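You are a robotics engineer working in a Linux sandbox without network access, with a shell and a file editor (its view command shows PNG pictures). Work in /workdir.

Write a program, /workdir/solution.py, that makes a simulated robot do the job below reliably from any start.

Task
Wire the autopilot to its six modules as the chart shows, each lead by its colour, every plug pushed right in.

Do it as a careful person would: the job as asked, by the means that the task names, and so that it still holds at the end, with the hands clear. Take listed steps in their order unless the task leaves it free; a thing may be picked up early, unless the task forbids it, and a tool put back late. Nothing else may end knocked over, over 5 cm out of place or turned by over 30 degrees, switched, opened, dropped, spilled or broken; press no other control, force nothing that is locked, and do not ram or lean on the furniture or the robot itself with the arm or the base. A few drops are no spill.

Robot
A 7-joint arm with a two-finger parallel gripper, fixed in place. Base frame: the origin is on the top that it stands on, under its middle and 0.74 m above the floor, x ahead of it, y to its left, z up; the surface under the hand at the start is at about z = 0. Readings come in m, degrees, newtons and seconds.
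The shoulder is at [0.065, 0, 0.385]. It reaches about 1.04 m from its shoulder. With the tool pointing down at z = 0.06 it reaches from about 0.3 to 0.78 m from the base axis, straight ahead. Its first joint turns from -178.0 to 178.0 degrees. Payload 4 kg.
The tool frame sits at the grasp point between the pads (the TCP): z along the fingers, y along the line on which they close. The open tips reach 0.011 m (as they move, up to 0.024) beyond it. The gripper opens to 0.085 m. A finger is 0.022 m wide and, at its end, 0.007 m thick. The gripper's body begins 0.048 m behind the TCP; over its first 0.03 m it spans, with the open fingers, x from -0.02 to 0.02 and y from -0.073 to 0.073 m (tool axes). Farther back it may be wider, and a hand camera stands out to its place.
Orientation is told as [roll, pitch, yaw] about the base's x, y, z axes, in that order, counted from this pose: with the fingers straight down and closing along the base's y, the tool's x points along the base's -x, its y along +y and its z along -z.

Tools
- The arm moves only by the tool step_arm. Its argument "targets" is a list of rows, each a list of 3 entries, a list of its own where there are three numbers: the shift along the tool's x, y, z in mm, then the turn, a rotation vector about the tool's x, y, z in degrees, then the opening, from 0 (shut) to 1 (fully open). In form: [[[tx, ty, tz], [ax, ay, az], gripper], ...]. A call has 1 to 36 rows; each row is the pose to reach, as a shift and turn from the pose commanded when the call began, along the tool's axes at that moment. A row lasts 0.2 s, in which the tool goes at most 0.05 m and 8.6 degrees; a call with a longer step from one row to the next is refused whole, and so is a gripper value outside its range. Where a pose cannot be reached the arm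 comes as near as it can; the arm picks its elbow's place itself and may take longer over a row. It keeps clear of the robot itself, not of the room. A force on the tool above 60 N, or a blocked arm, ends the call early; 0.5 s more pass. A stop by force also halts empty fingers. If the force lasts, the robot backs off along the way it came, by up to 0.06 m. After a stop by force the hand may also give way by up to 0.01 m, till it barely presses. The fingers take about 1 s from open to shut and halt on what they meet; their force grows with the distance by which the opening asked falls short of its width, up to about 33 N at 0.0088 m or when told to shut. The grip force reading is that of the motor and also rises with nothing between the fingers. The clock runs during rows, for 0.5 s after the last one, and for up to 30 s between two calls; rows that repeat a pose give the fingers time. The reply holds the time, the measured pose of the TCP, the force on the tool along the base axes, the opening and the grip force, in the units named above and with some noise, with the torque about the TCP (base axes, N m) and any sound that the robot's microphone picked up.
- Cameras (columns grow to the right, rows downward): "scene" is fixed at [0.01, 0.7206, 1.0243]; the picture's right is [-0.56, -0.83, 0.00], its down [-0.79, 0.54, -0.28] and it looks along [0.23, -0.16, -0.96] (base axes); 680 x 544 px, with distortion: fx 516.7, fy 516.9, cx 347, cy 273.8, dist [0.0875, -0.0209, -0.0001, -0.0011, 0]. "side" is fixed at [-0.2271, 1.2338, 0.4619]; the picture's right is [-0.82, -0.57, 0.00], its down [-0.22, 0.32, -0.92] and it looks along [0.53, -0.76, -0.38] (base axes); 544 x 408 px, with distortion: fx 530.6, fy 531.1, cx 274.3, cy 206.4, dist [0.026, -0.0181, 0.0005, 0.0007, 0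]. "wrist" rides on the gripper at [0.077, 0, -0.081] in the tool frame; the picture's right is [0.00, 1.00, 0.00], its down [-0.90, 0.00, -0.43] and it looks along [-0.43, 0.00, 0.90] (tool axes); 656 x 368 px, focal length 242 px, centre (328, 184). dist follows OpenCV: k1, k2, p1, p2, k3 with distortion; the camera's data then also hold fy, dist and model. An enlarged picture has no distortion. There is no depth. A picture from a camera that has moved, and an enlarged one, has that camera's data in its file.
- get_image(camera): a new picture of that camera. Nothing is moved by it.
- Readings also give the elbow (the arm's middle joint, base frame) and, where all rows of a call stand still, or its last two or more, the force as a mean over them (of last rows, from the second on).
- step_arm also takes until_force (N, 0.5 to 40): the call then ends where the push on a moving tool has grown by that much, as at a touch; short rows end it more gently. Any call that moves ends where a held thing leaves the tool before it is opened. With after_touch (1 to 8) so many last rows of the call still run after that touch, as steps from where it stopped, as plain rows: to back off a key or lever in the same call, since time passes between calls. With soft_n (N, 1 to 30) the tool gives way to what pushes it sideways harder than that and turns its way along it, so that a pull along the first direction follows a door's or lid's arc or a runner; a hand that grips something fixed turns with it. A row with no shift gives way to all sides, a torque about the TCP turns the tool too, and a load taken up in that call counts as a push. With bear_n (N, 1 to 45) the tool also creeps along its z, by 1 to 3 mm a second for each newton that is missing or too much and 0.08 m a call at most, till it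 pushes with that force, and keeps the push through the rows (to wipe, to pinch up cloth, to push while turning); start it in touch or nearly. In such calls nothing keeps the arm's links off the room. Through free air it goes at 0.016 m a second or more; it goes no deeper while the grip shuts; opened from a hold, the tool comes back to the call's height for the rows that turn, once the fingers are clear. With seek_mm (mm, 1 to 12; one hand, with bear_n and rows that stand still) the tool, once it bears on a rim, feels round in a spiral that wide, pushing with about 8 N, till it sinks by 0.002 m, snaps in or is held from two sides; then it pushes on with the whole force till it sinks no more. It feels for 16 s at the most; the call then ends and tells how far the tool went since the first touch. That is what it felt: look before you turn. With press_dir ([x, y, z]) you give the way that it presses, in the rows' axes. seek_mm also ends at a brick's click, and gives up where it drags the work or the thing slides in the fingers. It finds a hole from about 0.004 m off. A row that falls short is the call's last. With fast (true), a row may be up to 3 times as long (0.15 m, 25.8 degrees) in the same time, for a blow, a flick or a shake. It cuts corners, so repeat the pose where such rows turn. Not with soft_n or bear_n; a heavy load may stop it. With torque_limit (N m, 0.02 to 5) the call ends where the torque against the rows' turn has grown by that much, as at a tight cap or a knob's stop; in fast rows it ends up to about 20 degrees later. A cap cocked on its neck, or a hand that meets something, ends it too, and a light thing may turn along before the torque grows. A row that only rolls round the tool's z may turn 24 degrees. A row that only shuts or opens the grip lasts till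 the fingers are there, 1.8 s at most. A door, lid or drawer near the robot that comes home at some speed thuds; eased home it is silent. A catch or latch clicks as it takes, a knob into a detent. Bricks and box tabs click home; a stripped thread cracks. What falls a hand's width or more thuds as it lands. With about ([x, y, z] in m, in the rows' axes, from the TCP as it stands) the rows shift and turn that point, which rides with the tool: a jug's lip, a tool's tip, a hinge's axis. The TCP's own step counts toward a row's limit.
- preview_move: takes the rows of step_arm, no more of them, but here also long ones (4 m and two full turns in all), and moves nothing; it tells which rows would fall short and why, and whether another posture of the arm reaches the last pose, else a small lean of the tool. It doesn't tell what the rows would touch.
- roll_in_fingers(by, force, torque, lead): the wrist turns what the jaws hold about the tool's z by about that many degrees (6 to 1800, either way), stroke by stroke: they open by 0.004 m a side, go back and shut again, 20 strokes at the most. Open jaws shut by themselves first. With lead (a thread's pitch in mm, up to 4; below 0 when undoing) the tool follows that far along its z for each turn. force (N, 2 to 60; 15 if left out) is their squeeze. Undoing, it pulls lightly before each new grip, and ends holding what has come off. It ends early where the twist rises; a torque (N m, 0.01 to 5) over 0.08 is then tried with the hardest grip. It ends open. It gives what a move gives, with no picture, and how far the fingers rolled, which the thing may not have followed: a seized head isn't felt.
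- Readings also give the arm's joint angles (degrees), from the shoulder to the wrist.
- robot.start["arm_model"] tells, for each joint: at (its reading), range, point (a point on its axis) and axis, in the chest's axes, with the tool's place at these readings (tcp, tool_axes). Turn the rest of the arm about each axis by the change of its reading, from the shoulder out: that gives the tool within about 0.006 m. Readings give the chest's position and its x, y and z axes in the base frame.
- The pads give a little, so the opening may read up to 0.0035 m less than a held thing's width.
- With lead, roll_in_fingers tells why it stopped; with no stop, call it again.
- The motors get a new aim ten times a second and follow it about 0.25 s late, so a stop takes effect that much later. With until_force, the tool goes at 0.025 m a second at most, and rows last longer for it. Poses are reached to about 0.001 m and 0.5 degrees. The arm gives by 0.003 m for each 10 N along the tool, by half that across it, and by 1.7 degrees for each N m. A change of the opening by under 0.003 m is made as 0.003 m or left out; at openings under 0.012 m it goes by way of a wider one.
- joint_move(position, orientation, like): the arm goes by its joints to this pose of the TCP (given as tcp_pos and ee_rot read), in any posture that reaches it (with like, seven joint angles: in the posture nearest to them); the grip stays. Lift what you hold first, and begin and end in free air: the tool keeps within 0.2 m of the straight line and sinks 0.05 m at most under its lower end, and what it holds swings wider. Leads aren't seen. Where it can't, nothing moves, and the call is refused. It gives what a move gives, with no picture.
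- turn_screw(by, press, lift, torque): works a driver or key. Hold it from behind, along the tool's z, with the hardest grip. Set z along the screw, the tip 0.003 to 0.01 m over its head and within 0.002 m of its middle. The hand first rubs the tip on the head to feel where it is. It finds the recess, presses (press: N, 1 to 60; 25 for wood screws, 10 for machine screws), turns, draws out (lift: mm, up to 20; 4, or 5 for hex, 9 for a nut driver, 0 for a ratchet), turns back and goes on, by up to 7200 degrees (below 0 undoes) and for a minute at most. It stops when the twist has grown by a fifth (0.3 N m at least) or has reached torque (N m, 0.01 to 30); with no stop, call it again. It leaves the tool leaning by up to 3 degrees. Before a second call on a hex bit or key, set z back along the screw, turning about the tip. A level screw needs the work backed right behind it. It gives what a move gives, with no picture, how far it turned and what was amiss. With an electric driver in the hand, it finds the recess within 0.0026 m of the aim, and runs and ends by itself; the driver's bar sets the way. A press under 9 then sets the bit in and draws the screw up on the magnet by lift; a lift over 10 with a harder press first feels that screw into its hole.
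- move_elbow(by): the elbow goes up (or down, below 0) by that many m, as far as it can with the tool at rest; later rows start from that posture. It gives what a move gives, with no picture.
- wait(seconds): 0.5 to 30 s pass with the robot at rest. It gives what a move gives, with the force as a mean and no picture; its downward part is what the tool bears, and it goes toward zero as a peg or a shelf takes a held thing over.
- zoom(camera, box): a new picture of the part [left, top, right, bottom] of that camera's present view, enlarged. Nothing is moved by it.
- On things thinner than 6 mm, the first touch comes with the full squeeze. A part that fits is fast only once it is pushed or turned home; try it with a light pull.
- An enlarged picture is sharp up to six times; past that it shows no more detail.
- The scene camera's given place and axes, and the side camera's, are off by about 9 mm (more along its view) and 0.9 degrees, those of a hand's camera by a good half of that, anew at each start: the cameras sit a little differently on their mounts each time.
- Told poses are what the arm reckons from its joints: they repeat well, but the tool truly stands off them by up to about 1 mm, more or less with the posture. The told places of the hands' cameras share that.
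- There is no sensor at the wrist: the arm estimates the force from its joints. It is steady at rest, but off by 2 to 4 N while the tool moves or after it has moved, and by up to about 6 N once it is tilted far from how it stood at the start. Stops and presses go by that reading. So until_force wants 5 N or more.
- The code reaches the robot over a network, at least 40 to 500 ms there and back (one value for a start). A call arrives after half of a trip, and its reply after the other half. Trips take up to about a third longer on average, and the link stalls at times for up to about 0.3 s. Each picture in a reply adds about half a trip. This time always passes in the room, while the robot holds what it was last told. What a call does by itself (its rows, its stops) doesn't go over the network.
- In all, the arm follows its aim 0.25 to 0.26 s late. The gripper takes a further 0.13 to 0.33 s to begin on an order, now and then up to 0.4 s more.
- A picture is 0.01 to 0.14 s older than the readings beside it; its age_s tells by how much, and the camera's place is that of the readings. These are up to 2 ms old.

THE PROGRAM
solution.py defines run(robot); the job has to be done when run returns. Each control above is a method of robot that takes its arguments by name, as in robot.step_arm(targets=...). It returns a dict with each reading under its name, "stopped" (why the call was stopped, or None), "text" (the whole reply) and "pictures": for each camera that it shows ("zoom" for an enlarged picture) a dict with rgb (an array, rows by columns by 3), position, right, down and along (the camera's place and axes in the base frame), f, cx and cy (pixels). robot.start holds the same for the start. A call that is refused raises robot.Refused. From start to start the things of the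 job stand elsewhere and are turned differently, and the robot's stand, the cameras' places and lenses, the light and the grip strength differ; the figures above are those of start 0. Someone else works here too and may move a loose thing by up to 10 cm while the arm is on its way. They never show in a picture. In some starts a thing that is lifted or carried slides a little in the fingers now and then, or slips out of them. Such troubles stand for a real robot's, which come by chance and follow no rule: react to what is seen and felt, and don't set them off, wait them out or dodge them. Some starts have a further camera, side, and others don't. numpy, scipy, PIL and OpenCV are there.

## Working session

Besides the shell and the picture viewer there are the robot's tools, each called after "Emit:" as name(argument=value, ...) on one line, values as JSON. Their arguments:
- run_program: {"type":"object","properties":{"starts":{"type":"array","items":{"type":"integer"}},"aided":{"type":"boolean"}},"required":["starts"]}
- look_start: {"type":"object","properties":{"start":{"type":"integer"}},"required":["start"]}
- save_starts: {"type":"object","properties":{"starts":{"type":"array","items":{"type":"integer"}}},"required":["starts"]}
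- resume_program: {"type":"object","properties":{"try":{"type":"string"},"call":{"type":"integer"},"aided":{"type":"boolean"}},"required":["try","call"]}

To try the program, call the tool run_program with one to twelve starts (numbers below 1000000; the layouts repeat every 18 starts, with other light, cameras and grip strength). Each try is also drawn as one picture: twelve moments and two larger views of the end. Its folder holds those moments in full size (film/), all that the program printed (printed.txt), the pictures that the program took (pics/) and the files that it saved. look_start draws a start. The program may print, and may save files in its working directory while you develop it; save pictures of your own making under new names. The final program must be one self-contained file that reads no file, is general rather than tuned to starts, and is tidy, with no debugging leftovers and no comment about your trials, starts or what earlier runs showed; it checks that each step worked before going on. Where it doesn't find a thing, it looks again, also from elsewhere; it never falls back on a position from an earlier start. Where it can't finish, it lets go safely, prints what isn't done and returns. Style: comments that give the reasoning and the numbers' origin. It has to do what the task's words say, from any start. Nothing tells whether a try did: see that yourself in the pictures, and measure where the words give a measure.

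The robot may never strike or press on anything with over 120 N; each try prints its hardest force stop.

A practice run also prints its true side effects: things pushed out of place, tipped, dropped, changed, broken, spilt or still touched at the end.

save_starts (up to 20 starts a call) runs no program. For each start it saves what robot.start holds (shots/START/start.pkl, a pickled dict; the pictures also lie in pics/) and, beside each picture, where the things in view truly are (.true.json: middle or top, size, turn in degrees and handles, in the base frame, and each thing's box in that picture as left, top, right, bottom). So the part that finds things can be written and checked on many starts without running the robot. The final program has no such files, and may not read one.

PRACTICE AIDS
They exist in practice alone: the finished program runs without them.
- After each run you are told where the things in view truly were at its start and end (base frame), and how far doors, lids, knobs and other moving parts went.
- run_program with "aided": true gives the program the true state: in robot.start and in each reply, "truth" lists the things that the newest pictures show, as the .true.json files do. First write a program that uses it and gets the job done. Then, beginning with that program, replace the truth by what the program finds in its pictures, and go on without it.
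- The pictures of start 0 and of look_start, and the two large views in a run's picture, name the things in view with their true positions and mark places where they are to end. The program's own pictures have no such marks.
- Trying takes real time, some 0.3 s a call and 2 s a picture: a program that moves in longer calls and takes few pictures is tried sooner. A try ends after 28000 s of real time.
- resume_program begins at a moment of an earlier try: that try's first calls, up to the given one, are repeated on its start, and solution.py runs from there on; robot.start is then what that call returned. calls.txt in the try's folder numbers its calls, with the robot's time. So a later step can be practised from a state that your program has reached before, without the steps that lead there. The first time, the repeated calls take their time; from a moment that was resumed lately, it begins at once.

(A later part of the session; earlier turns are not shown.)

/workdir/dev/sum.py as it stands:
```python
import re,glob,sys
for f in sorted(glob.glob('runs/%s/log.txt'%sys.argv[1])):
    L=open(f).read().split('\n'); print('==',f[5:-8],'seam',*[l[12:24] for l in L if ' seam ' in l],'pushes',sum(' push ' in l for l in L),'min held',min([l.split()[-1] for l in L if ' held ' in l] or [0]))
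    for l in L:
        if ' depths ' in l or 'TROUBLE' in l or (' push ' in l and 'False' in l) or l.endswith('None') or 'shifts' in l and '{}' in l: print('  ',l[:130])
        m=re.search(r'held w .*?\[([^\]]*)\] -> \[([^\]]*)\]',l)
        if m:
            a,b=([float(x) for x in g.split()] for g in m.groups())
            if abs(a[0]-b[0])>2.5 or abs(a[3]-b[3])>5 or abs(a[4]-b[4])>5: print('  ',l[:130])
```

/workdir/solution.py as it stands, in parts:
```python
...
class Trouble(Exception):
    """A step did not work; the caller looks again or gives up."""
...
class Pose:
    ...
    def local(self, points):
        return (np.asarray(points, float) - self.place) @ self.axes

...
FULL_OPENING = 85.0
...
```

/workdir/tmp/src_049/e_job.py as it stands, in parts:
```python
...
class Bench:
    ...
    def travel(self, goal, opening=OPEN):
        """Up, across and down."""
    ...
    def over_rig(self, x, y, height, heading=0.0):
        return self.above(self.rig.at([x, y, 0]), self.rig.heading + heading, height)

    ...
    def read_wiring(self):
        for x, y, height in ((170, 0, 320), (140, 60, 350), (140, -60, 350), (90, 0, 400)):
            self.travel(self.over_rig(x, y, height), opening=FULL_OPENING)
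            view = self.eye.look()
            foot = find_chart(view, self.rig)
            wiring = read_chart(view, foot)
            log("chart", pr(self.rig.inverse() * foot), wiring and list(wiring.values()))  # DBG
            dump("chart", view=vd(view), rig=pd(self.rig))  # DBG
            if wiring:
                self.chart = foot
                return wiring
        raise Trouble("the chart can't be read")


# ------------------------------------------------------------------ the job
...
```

Emit:
run_program(starts=[204,202,207,208,209,210,211,212])

```text
start 204: the program ran to its end; ended at 622 s after 333 calls; force stops 0; side effects: none; picture: runs/050_start204/film.png
truly, at the start (base frame, m): red signal lead middle [0.749, 0.338, 0.011]; red plug middle [0.831, 0.251, 0.014], turned 43.0 degrees; red plug middle [0.667, 0.425, 0.014], turned 43.0 degrees; yellow signal lead middle [0.358, -0.027, 0.011]; yellow plug middle [0.44, -0.115, 0.014], turned 43.0 degrees; yellow plug middle [0.277, 0.06, 0.014], turned 43.0 degrees; blue signal lead middle [0.672, 0.266, 0.011]; blue plug middle [0.754, 0.179, 0.014], turned 43.0 degrees; blue plug middle [0.591, 0.354, 0.014], turned 43.0 degrees; green signal lead middle [0.281, -0.099, 0.011]; green plug middle [0.363, -0.186, 0.014], turned 43.0 degrees; green plug middle [0.2, -0.012, 0.014], turned 43.0 degrees; white signal lead middle [0.32, -0.063, 0.011]; white plug middle [0.402, -0.15, 0.014], turned 43.0 degrees; white plug middle [0.239, 0.024, 0.014], turned 43.0 degrees; purple signal lead middle [0.71, 0.302, 0.011]
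truly, at the end (base frame, m): red signal lead middle [0.553, 0.153, 0.028]; red plug middle [0.591, 0.202, 0.031], turned 133.0 degrees; red plug middle [0.624, 0.109, 0.031], turned -136.0 degrees; yellow signal lead middle [0.518, 0.094, 0.025]; yellow plug middle [0.603, 0.089, 0.031], turned 44.0 degrees; yellow plug middle [0.466, 0.009, 0.031], turned 134.0 degrees; blue signal lead middle [0.487, 0.122, 0.023]; blue plug middle [0.391, 0.09, 0.031], turned -46.0 degrees; blue plug middle [0.582, 0.069, 0.031], turned -137.0 degrees; green signal lead middle [0.514, 0.143, 0.025]; green plug middle [0.56, 0.05, 0.031], turned 42.0 degrees; green plug middle [0.553, 0.242, 0.031], turned -47.0 degrees; white signal lead middle [0.54, 0.109, 0.026]; white plug middle [0.54, 0.03, 0.031], turned 41.0 degrees; white plug middle [0.628, 0.161, 0.031], turned -47.0 degrees; purple signal lead middle [0.481, 0.086, 0.027]
All twelve plugs are home.

start 202: the program ran to its end; ended at 615 s after 323 calls; force stops 0; side effects: none; picture: runs/050_start202/film.png
truly, at the start (base frame, m): red signal lead middle [0.3, 0.72, 0.011]; red plug middle [0.419, 0.72, 0.014], turned 90.0 degrees; red plug middle [0.18, 0.72, 0.014], turned 90.0 degrees; yellow signal lead middle [0.3, 0.185, 0.011]; yellow plug middle [0.419, 0.185, 0.014], turned 90.0 degrees; yellow plug middle [0.18, 0.185, 0.014], turned 90.0 degrees; blue signal lead middle [0.3, 0.615, 0.011]; blue plug middle [0.419, 0.615, 0.014], turned 90.0 degrees; blue plug middle [0.18, 0.615, 0.014], turned 90.0 degrees; green signal lead middle [0.3, 0.08, 0.011]; green plug middle [0.419, 0.08, 0.014], turned 90.0 degrees; green plug middle [0.18, 0.08, 0.014], turned 90.0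 degrees; white signal lead middle [0.3, 0.133, 0.011]; white plug middle [0.419, 0.133, 0.014], turned 90.0 degrees; white plug middle [0.18, 0.133, 0.014], turned 90.0 degrees; purple signal lead middle [0.3, 0.667, 0.011]
truly, at the end (base frame, m): red signal lead middle [0.301, 0.45, 0.027]; red plug middle [0.291, 0.511, 0.031], turned 179.0 degrees; red plug middle [0.381, 0.472, 0.031], turned -88.0 degrees; yellow signal lead middle [0.32, 0.384, 0.025]; yellow plug middle [0.381, 0.443, 0.031], turned 92.0 degrees; yellow plug middle [0.346, 0.289, 0.031], turned -180.0 degrees; blue signal lead middle [0.278, 0.381, 0.023]; blue plug middle [0.381, 0.414, 0.031], turned 90.0 degrees; blue plug middle [0.236, 0.289, 0.031], turned -179.0 degrees; green signal lead middle [0.281, 0.415, 0.025]; green plug middle [0.381, 0.385, 0.031], turned 90.0 degrees; green plug middle [0.236, 0.511, 0.031], turned 0.0 degrees; white signal lead middle [0.324, 0.411, 0.026]; white plug middle [0.381, 0.357, 0.031], turned 87.0 degrees; white plug middle [0.346, 0.511, 0.031], turned 0.0 degrees; purple signal lead middle [0.301, 0.352, 0.026]
All twelve plugs are home.

start 207: the program ran to its end; ended at 614 s after 321 calls; force stops 0; side effects: none; picture: runs/050_start207/film.png
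truly, at the start (base frame, m): red signal lead middle [0.279, 0.705, 0.011]; red plug middle [0.398, 0.708, 0.014], turned 91.0 degrees; red plug middle [0.159, 0.702, 0.014], turned 91.0 degrees; yellow signal lead middle [0.292, 0.17, 0.011]; yellow plug middle [0.411, 0.173, 0.014], turned 91.0 degrees; yellow plug middle [0.172, 0.168, 0.014], turned 91.0 degrees; blue signal lead middle [0.281, 0.6, 0.011]; blue plug middle [0.401, 0.603, 0.014], turned 91.0 degrees; blue plug middle [0.162, 0.597, 0.014], turned 91.0 degrees; green signal lead middle [0.294, 0.065, 0.011]; green plug middle [0.414, 0.068, 0.014], turned 91.0 degrees; green plug middle [0.175, 0.063, 0.014], turned 91.0 degrees; white signal lead middle [0.293, 0.118, 0.011]; white plug middle [0.413, 0.121, 0.014], turned 91.0 degrees; white plug middle [0.174, 0.116, 0.014], turned 91.0 degrees; purple signal lead middle [0.28, 0.652, 0.011]
truly, at the end (base frame, m): red signal lead middle [0.285, 0.435, 0.028]; red plug middle [0.274, 0.496, 0.031], turned 179.0 degrees; red plug middle [0.366, 0.459, 0.031], turned -88.0 degrees; yellow signal lead middle [0.307, 0.37, 0.025]; yellow plug middle [0.367, 0.431, 0.031], turned 93.0 degrees; yellow plug middle [0.335, 0.275, 0.031], turned -178.0 degrees; blue signal lead middle [0.265, 0.366, 0.023]; blue plug middle [0.368, 0.402, 0.031], turned 91.0 degrees; blue plug middle [0.225, 0.272, 0.031], turned -178.0 degrees; green signal lead middle [0.267, 0.4, 0.025]; green plug middle [0.368, 0.373, 0.031], turned 92.0 degrees; green plug middle [0.22, 0.495, 0.031], turned 1.0 degrees; white signal lead middle [0.311, 0.397, 0.026]; white plug middle [0.369, 0.344, 0.031], turned 90.0 degrees; white plug middle [0.33, 0.498, 0.031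], turned 1.0 degrees; purple signal lead middle [0.289, 0.338, 0.027]
All twelve plugs are home.

start 208: the program ran to its end; ended at 666 s after 330 calls; force stops 0; side effects: none; picture: runs/050_start208/film.png
truly, at the start (base frame, m): red signal lead middle [0.282, 0.771, 0.011]; red plug middle [0.402, 0.773, 0.014], turned 91.0 degrees; red plug middle [0.163, 0.769, 0.014], turned 91.0 degrees; yellow signal lead middle [0.292, 0.237, 0.011]; yellow plug middle [0.411, 0.239, 0.014], turned 91.0 degrees; yellow plug middle [0.172, 0.234, 0.014], turned 91.0 degrees; blue signal lead middle [0.284, 0.666, 0.011]; blue plug middle [0.404, 0.669, 0.014], turned 91.0 degrees; blue plug middle [0.165, 0.664, 0.014], turned 91.0 degrees; green signal lead middle [0.294, 0.131, 0.011]; green plug middle [0.413, 0.134, 0.014], turned 91.0 degrees; green plug middle [0.174, 0.129, 0.014], turned 91.0 degrees; white signal lead middle [0.293, 0.184, 0.011]; white plug middle [0.412, 0.187, 0.014], turned 91.0 degrees; white plug middle [0.173, 0.182, 0.014], turned 91.0 degrees; purple signal lead middle [0.283, 0.718, 0.011]
truly, at the end (base frame, m): red signal lead middle [0.29, 0.5, 0.027]; red plug middle [0.278, 0.561, 0.031], turned -179.0 degrees; red plug middle [0.369, 0.524, 0.031], turned -88.0 degrees; yellow signal lead middle [0.311, 0.435, 0.025]; yellow plug middle [0.37, 0.495, 0.031], turned 92.0 degrees; yellow plug middle [0.339, 0.34, 0.031], turned -178.0 degrees; blue signal lead middle [0.268, 0.431, 0.023]; blue plug middle [0.229, 0.337, 0.031], turned 2.0 degrees; blue plug middle [0.371, 0.466, 0.031], turned -88.0 degrees; green signal lead middle [0.27, 0.464, 0.025]; green plug middle [0.372, 0.437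, 0.031], turned 92.0 degrees; green plug middle [0.222, 0.559, 0.031], turned 1.0 degrees; white signal lead middle [0.313, 0.461, 0.026]; white plug middle [0.372, 0.409, 0.031], turned 90.0 degrees; white plug middle [0.332, 0.562, 0.031], turned 1.0 degrees; purple signal lead middle [0.292, 0.402, 0.027]
All twelve plugs are home.

start 209: the program ran to its end; ended at 619 s after 328 calls; force stops 0; side effects: none; picture: runs/050_start209/film.png
truly, at the start (base frame, m): red signal lead middle [0.281, 0.679, 0.011]; red plug middle [0.4, 0.683, 0.014], turned 92.0 degrees; red plug middle [0.161, 0.676, 0.014], turned 92.0 degrees; yellow signal lead middle [0.297, 0.144, 0.011]; yellow plug middle [0.416, 0.148, 0.014], turned 92.0 degrees; yellow plug middle [0.177, 0.141, 0.014], turned 92.0 degrees; blue signal lead middle [0.284, 0.574, 0.011]; blue plug middle [0.403, 0.578, 0.014], turned 92.0 degrees; blue plug middle [0.164, 0.571, 0.014], turned 92.0 degrees; green signal lead middle [0.3, 0.039, 0.011]; green plug middle [0.419, 0.043, 0.014], turned 92.0 degrees; green plug middle [0.18, 0.036, 0.014], turned 92.0 degrees; white signal lead middle [0.298, 0.092, 0.011]; white plug middle [0.418, 0.096, 0.014], turned 92.0 degrees; white plug middle [0.179, 0.089, 0.014], turned 92.0 degrees; purple signal lead middle [0.282, 0.626, 0.011]
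truly, at the end (base frame, m): red signal lead middle [0.29, 0.409, 0.028]; red plug middle [0.278, 0.47, 0.031], turned -178.0 degrees; red plug middle [0.37, 0.434, 0.031], turned -88.0 degrees; yellow signal lead middle [0.311, 0.344, 0.025]; yellow plug middle [0.37, 0.404, 0.031], turned 94.0 degrees; yellow plug middle [0.34, 0.249, 0.031], turned -178.0 degrees; blue signal lead middle [0.269, 0.339, 0.023]; blue plug middle [0.371, 0.375, 0.031], turned 92.0 degrees; blue plug middle [0.23, 0.245, 0.031], turned -178.0 degrees; green signal lead middle [0.271, 0.373, 0.025]; green plug middle [0.372, 0.346, 0.031], turned 92.0 degrees; green plug middle [0.223, 0.468, 0.031], turned 2.0 degrees; white signal lead middle [0.314, 0.371, 0.026]; white plug middle [0.373, 0.318, 0.031], turned 89.0 degrees; white plug middle [0.333, 0.471, 0.031], turned 2.0 degrees; purple signal lead middle [0.293, 0.311, 0.027]
All twelve plugs are home.

start 210: the program ran to its end; ended at 654 s after 327 calls; force stops 0; side effects: none; picture: runs/050_start210/film.png
truly, at the start (base frame, m): red signal lead middle [0.295, 0.765, 0.011]; red plug middle [0.415, 0.767, 0.014], turned 90.0 degrees; red plug middle [0.176, 0.765, 0.014], turned 90.0 degrees; yellow signal lead middle [0.3, 0.231, 0.011]; yellow plug middle [0.419, 0.232, 0.014], turned 90.0 degrees; yellow plug middle [0.18, 0.23, 0.014], turned 90.0 degrees; blue signal lead middle [0.296, 0.66, 0.011]; blue plug middle [0.416, 0.662, 0.014], turned 90.0 degrees; blue plug middle [0.177, 0.66, 0.014], turned 90.0 degrees; green signal lead middle [0.301, 0.125, 0.011]; green plug middle [0.42, 0.127, 0.014], turned 90.0 degrees; green plug middle [0.181, 0.125, 0.014], turned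 90.0 degrees; white signal lead middle [0.3, 0.178, 0.011]; white plug middle [0.42, 0.18, 0.014], turned 90.0 degrees; white plug middle [0.181, 0.178, 0.014], turned 90.0 degrees; purple signal lead middle [0.296, 0.713, 0.011]
truly, at the end (base frame, m): red signal lead middle [0.297, 0.498, 0.026]; red plug middle [0.288, 0.557, 0.031], turned 179.0 degrees; red plug middle [0.379, 0.519, 0.031], turned -90.0 degrees; yellow signal lead middle [0.318, 0.431, 0.025]; yellow plug middle [0.379, 0.49, 0.031], turned 91.0 degrees; yellow plug middle [0.344, 0.335, 0.031], turned -178.0 degrees; blue signal lead middle [0.276, 0.427, 0.023]; blue plug middle [0.234, 0.335, 0.031], turned 1.0 degrees; blue plug middle [0.379, 0.461, 0.031], turned -88.0 degrees; green signal lead middle [0.279, 0.461, 0.025]; green plug middle [0.379, 0.432, 0.031], turned 90.0 degrees; green plug middle [0.233, 0.557, 0.031], turned 0.0 degrees; white signal lead middle [0.322, 0.457, 0.026]; white plug middle [0.379, 0.403, 0.031], turned 88.0 degrees; white plug middle [0.343, 0.558, 0.031], turned 1.0 degrees; purple signal lead middle [0.299, 0.398, 0.026]
All twelve plugs are home.

start 211: the program ran to its end; ended at 667 s after 357 calls; force stops 0; side effects: none; picture: runs/050_start211/film.png
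truly, at the start (base frame, m): red signal lead middle [0.278, 0.722, 0.011]; red plug middle [0.398, 0.722, 0.014], turned 90.0 degrees; red plug middle [0.159, 0.723, 0.014], turned 90.0 degrees; yellow signal lead middle [0.278, 0.187, 0.011]; yellow plug middle [0.397, 0.187, 0.014], turned 90.0 degrees; yellow plug middle [0.158, 0.188, 0.014], turned 90.0 degrees; blue signal lead middle [0.278, 0.617, 0.011]; blue plug middle [0.398, 0.617, 0.014], turned 90.0 degrees; blue plug middle [0.159, 0.618, 0.014], turned 90.0 degrees; green signal lead middle [0.278, 0.082, 0.011]; green plug middle [0.397, 0.082, 0.014], turned 90.0 degrees; green plug middle [0.158, 0.083, 0.014], turned 90.0 degrees; white signal lead middle [0.278, 0.135, 0.011]; white plug middle [0.397, 0.135, 0.014], turned 90.0 degrees; white plug middle [0.158, 0.136, 0.014], turned 90.0 degrees; purple signal lead middle [0.278, 0.669, 0.011]
truly, at the end (base frame, m): red signal lead middle [0.28, 0.452, 0.027]; red plug middle [0.27, 0.513, 0.031], turned 178.0 degrees; red plug middle [0.36, 0.475, 0.031], turned -90.0 degrees; yellow signal lead middle [0.3, 0.387, 0.024]; yellow plug middle [0.36, 0.445, 0.031], turned 90.0 degrees; yellow plug middle [0.325, 0.291, 0.031], turned -180.0 degrees; blue signal lead middle [0.257, 0.383, 0.023]; blue plug middle [0.36, 0.416, 0.031], turned 90.0 degrees; blue plug middle [0.215, 0.291, 0.031], turned -179.0 degrees; green signal lead middle [0.26, 0.417, 0.025]; green plug middle [0.36, 0.387, 0.031], turned 90.0 degrees; green plug middle [0.215, 0.513, 0.031], turned 0.0 degrees; white signal lead middle [0.303, 0.414, 0.026]; white plug middle [0.36, 0.359, 0.031], turned 86.0 degrees; white plug middle [0.325, 0.513, 0.031],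 turned 0.0 degrees; purple signal lead middle [0.274, 0.346, 0.027]
ESC: the plug has slid in the fingers
All twelve plugs are home.

start 212: the program ran to its end; ended at 740 s after 333 calls; force stops 0; side effects: none; picture: runs/050_start212/film.png
truly, at the start (base frame, m): red signal lead middle [0.749, 0.327, 0.011]; red plug middle [0.834, 0.243, 0.014], turned 45.0 degrees; red plug middle [0.664, 0.412, 0.014], turned 45.0 degrees; yellow signal lead middle [0.371, -0.051, 0.011]; yellow plug middle [0.456, -0.136, 0.014], turned 45.0 degrees; yellow plug middle [0.287, 0.033, 0.014], turned 45.0 degrees; blue signal lead middle [0.675, 0.253, 0.011]; blue plug middle [0.76, 0.169, 0.014], turned 45.0 degrees; blue plug middle [0.59, 0.338, 0.014], turned 45.0 degrees; green signal lead middle [0.297, -0.126, 0.011]; green plug middle [0.382, -0.21, 0.014], turned 45.0 degrees; green plug middle [0.213, -0.041, 0.014], turned 45.0 degrees; white signal lead middle [0.334, -0.088, 0.011]; white plug middle [0.419, -0.172, 0.014], turned 45.0 degrees; white plug middle [0.25, -0.004, 0.014], turned 45.0 degrees; purple signal lead middle [0.712, 0.29, 0.011]
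truly, at the end (base frame, m): red signal lead middle [0.56, 0.135, 0.027]; red plug middle [0.596, 0.186, 0.031], turned 135.0 degrees; red plug middle [0.632, 0.095, 0.031], turned -135.0 degrees; yellow signal lead middle [0.527, 0.075, 0.025]; yellow plug middle [0.612, 0.074, 0.031], turned 46.0 degrees; yellow plug middle [0.477, -0.011, 0.031], turned 135.0 degrees; blue signal lead middle [0.494, 0.102, 0.023]; blue plug middle [0.399, 0.067, 0.031], turned -45.0 degrees; blue plug middle [0.591, 0.053, 0.031], turned -134.0 degrees; green signal lead middle [0.521, 0.125, 0.025]; green plug middle [0.571, 0.033, 0.031], turned 45.0 degrees; green plug middle [0.557, 0.225, 0.031], turned -45.0 degrees; white signal lead middle [0.549, 0.091, 0.026]; white plug middle [0.551, 0.013, 0.031], turned 45.0 degrees; white plug middle [0.635, 0.147, 0.031], turned -44.0 degrees; purple signal lead middle [0.49, 0.066, 0.027]
All twelve plugs are home.
```

```bash
cd /workdir; python3 dev/sum.py '050_*'; ls -d runs/05*; diff -rq src tmp/src_049
```

```text
== 050_start202 seam [0.2 0. ] [- pushes 12 min held 0.28
    263.6    shifts RECEIVER {}
    610.2 depths [0.90, 0.70, 1.25, 0.07, 0.78, 0.01, 0.39, 0.37, -0.10, 0.52, 0.32, 0.15] 12
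== 050_start204 seam [-0.3 -0. ]  pushes 13 min held 0.46
     29.8 chart [194.   38.  -27.8   0.    0.    1. ] None
    486.5 push MOTOR seek -4.50 False [ 0.8 -1.1  0.6 -1.4 -2.9  0.9] [-6.9  0.9  2.8] 14.00
    617.6 depths [2.02, -0.71, -0.11, -0.29, 0.69, -0.51, -0.45, 0.21, -0.11, 0.90, 0.03, 0.40] 12
== 050_start207 seam [-0.1 -0. ]  pushes 12 min held 0.37
    609.0 depths [0.62, 0.34, 0.31, 0.11, 0.84, -0.02, -0.04, 0.87, 0.88, 0.60, 0.42, 0.13] 12
== 050_start208 seam [ 0.3 -0. ]  pushes 13 min held 0.47
    579.1 push ESC seek -4.50 False [ 4.6  0.1  0.5 -1.8 -3.7  0.2] [-2.3 -2.5 -2. ] 14.10
    660.0 depths [0.48, 0.32, 2.50, 0.43, 0.82, -0.27, 0.64, 0.42, 0.52, 0.88, 0.34, 0.09] 12
== 050_start209 seam [0.5 0. ] [- pushes 14 min held 0.40
     28.5 chart [186.  -36.  -27.8   0.    0.   -2. ] None
    316.8 push GPS port seek -4.50 False [ 4.6 -0.4  0.1 -2.4 -2.9  0. ] [-3.1  1.  -6.7] 13.90
    537.5 push ESC seek -4.50 False [ 3.9 -0.3  0.4 -1.4 -3.3  0.1] [-4.2  0.4  5.8] 13.90
    614.4 depths [4.20, 0.82, 1.20, 0.41, 0.27, 0.08, 0.14, 0.96, 0.04, 0.72, 0.62, 0.45] 12
== 050_start210 seam [0.2 0. ] [  pushes 12 min held 0.40
    517.9 held w 14.00 [  5.1   0.  -19.6   0.1  -0.2   0. ] -> [  3.6  -0.  -19.6   0.1  -6.2  -0. ] 0.60
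    649.2 depths [0.47, -0.19, 0.13, 0.90, 0.31, 0.41, 0.53, 0.22, 0.25, 0.21, 0.37, -0.16] 12
== 050_start211 seam [-0.2  0. ]  pushes 13 min held 0.40
     32.4 chart [190.   68.  -27.8   0.    0.   -1. ] None
    315.0 push GPS port seek -4.50 False [ 5.   0.4 -1.2 -1.4 -3.   0.2] [-3.3  0.8 -5.3] 14.10
    526.4 held w 14.10 [  4.7  -0.  -19.5   0.1   0.    0. ] -> [ -0.3  -0.  -19.5   0.1   0.    0. ] 0.58
    526.4 TROUBLE ESC the plug has slid in the fingers
    662.3 depths [0.37, 0.32, 0.58, 0.09, 0.68, 0.01, 0.28, 1.08, 0.59, 0.20, 0.37, 0.17] 12
== 050_start212 seam [-0.2 -0. ]  pushes 13 min held 0.42
    487.5 push TELEM seek -4.50 False [ 1.3 -0.3 -0.5 -1.9 -2.9  1. ] [-5.3  0.6  0.6] 14.10
    734.4 depths [0.07, 0.41, 0.89, -0.02, 0.20, 0.04, 0.47, 1.08, 0.71, 0.50, -0.00, 0.13] 12
runs/050_start202
runs/050_start204
runs/050_start207
runs/050_start208
runs/050_start209
runs/050_start210
runs/050_start211
runs/050_start212
Files src/a_core.py and tmp/src_049/a_core.py differ
```

```bash
cd /workdir && grep -h " chart " runs/049*/log.txt runs/050*/log.txt | cut -c1-75; grep -B2 "inspect RANGE" runs/050_start209/log.txt runs/050_start204/log.txt runs/049_start200/log.txt | cut -c1-170; cat dev/vt.py
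```

```text
  34.5 chart [188.  -16.  -27.8   0.    0.   -2. ] [red, yellow, blue, gree
  45.0 chart [174.   22.  -27.8   0.    0.    1. ] [red, yellow, blue, gree
  30.9 chart [174.   10.  -27.8   0.    0.    0. ] [red, yellow, blue, gree
  31.4 chart [178.    6.  -27.8   0.    0.   -1. ] [red, yellow, blue, gree
  29.3 chart [172.    0.  -27.8   0.    0.    0. ] [red, yellow, blue, gree
  30.0 chart [172.    2.  -27.8   0.    0.    0. ] [red, yellow, blue, gree
  28.4 chart [192.   38.  -27.8   0.    0.    1. ] None
  30.0 chart [192.   38.  -27.8   0.    0.    1. ] [red, yellow, blue, gree
  30.2 chart [179.8 -17.6 -27.8   0.    0.    2. ] [red, yellow, blue, gree
  32.3 chart [180.   -0.  -27.8   0.    0.   -1. ] [red, yellow, blue, gree
  28.8 chart [172.    0.  -27.8   0.    0.    0. ] [red, yellow, blue, gree
  29.8 chart [194.   38.  -27.8   0.    0.    1. ] None
  31.3 chart [194.   38.  -27.8   0.    0.    1. ] [red, yellow, blue, gree
  31.0 chart [186.   -4.  -27.8   0.    0.    0. ] [red, yellow, blue, gree
  34.9 chart [186.   12.  -27.8   0.    0.   -2. ] [red, yellow, blue, gree
  28.5 chart [186.  -36.  -27.8   0.    0.   -2. ] None
  30.3 chart [186.  -36.  -27.8   0.    0.   -2. ] [red, yellow, blue, gree
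  32.4 chart [178.    2.  -27.8   0.    0.    0. ] [red, yellow, blue, gree
  32.4 chart [190.   68.  -27.8   0.    0.   -1. ] None
  34.1 chart [190.   68.  -27.8   0.    0.   -1. ] [red, yellow, blue, gree
  47.0 chart [172.   20.  -27.8   0.    0.    1. ] [red, yellow, blue, gree
runs/050_start209/log.txt- 552.4    likeness 0.51 3 0 0
runs/050_start209/log.txt- 552.4 plug green [-65.9 111.8   0.5   1.8  -2.   89.3] 2.40
runs/050_start209/log.txt: 552.4 inspect RANGE [ 4.2  0.9  0.5 -0.1 -2.4 -0.7]
--
runs/050_start204/log.txt- 553.7    likeness 0.52 3 0 0
runs/050_start204/log.txt- 553.7 plug green [-64.  109.8  -0.3   1.2   1.   89.8] 1.40
runs/050_start204/log.txt: 553.7 inspect RANGE [ 2.2 -1.  -0.3  1.4 -0.1 -0.2]
--
runs/049_start200/log.txt- 533.7    likeness 0.67 0 0 0
runs/049_start200/log.txt- 533.7 plug green [-66.3 110.6   0.4   0.6  -0.3  89.9] 0.62
runs/049_start200/log.txt: 533.7 inspect RANGE [ 3.   1.3  0.4  0.2 -0.6 -0.1]
# vt.py run t0 t1 [kinds]: montage of the dumps in a time span
exec(open('/workdir/dev/off.py').read())
ims=[]
for spec in sys.argv[1:]:
  run,t0,t1,*kinds=spec.split(':')
  for f in sorted(glob.glob(f'/workdir/runs/{run}/d*.pkl')):
    if kinds and not any(k in f.split('/')[-1] for k in kinds): continue
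    d=L(f)
    if not float(t0)<=d['t']<=float(t1): continue
    for x in (d['views'] if 'views' in d else [d['view']]):
        v=mkview(x); im=np.ascontiguousarray((255*(v.rgb[:,:,::-1]/255)**0.7).astype('u1'))
        if 'plug' in d: draw(v,Pose(*d['plug']),im=im)
        cv2.putText(im,f.split('runs/')[-1][:-4]+' t%.0f '%d['t']+str(d.get('name','')),(4,20),0,.7,(255,0,255),2)
        ims.append(cv2.resize(im,(492,276),interpolation=cv2.INTER_AREA))
mont(ims,'/workdir/tmp/m.png',3); print(len(ims))
```

```bash
cd /workdir && python3 dev/vt.py 050_start211:30:35:chart 050_start209:27:31:chart 050_start209:550:553:plug 049_start200:532:534:plug
```

```text
8
```

View /workdir/tmp/m.png

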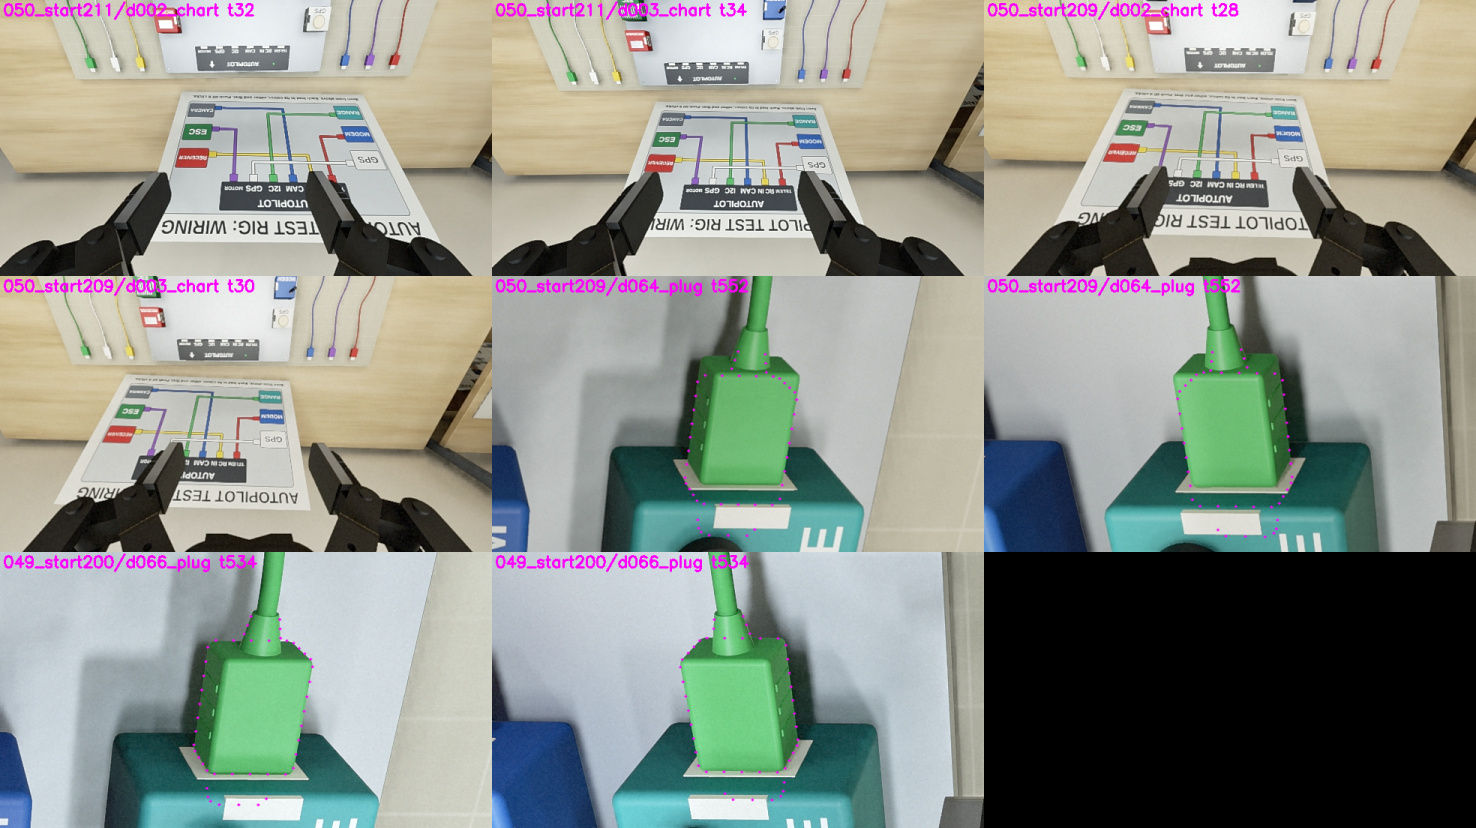

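```bash
cd /workdir && python3 - <<'EOF'
p='src/e_job.py'; s=open(p).read()
old='''        for x, y, height in ((170, 0, 320), (140, 60, 350), (140, -60, 350), (90, 0, 400)):
            self.travel(self.over_rig(x, y, height), opening=FULL_OPENING)
'''
new='''        middle = 0.0
        for x, y, height in ((170, 0, 320), (150, 0, 340), (140, 60, 350), (140, -60, 350), (90, 0, 400)):
            self.travel(self.over_rig(x, middle + y, height), opening=FULL_OPENING)
'''
assert old in s; s=s.replace(old,new)
old='''                return wiring
        raise Trouble("the chart can't be read")'''
new='''                return wiring
            # A finger may hide a square; from before the sheet's middle they all show between the fingers.
            middle = self.rig.local(foot.place)[1]
        raise Trouble("the chart can't be read")'''
assert old in s; s=s.replace(old,new)
open(p,'w').write(s)
EOF
cp -r src tmp/src_051; ./build.sh final; awk 'length>110' solution.py; grep -n "DBG\|dump(\|log(\|hook(\|open(" solution.py; cp solution.py tmp/final_051.py
python3 - <<'EOF'
import ast,builtins
src=open('/workdir/solution.py').read(); t=ast.parse(src)
defs=set(); loads=set(); attrs=set()
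for n in ast.walk(t):
    if isinstance(n,(ast.FunctionDef,ast.ClassDef)): defs.add(n.name)
    elif isinstance(n,ast.Name): (defs if isinstance(n.ctx,ast.Store) else loads).add(n.id)
    elif isinstance(n,ast.arg): defs.add(n.arg)
    elif isinstance(n,ast.alias): defs.add((n.asname or n.name).split('.')[0])
    elif isinstance(n,ast.ExceptHandler) and n.name: defs.add(n.name)
    elif isinstance(n,ast.Attribute): attrs.add(n.attr)
print('undefined',loads-defs-set(dir(builtins))); print('unused',defs-loads-attrs)
EOF
```

```text
1426 solution.py
580:    image = cv2.GaussianBlur(np.log(rgb + 15), (0, 0), sigma)
637:    return float(colour_map(body, colour).mean() * np.exp(np.log(np.clip(means, 0.02, 1)).mean()))
undefined set()
unused {'_', 'CAMERA', 'run', '__mul__'}
```

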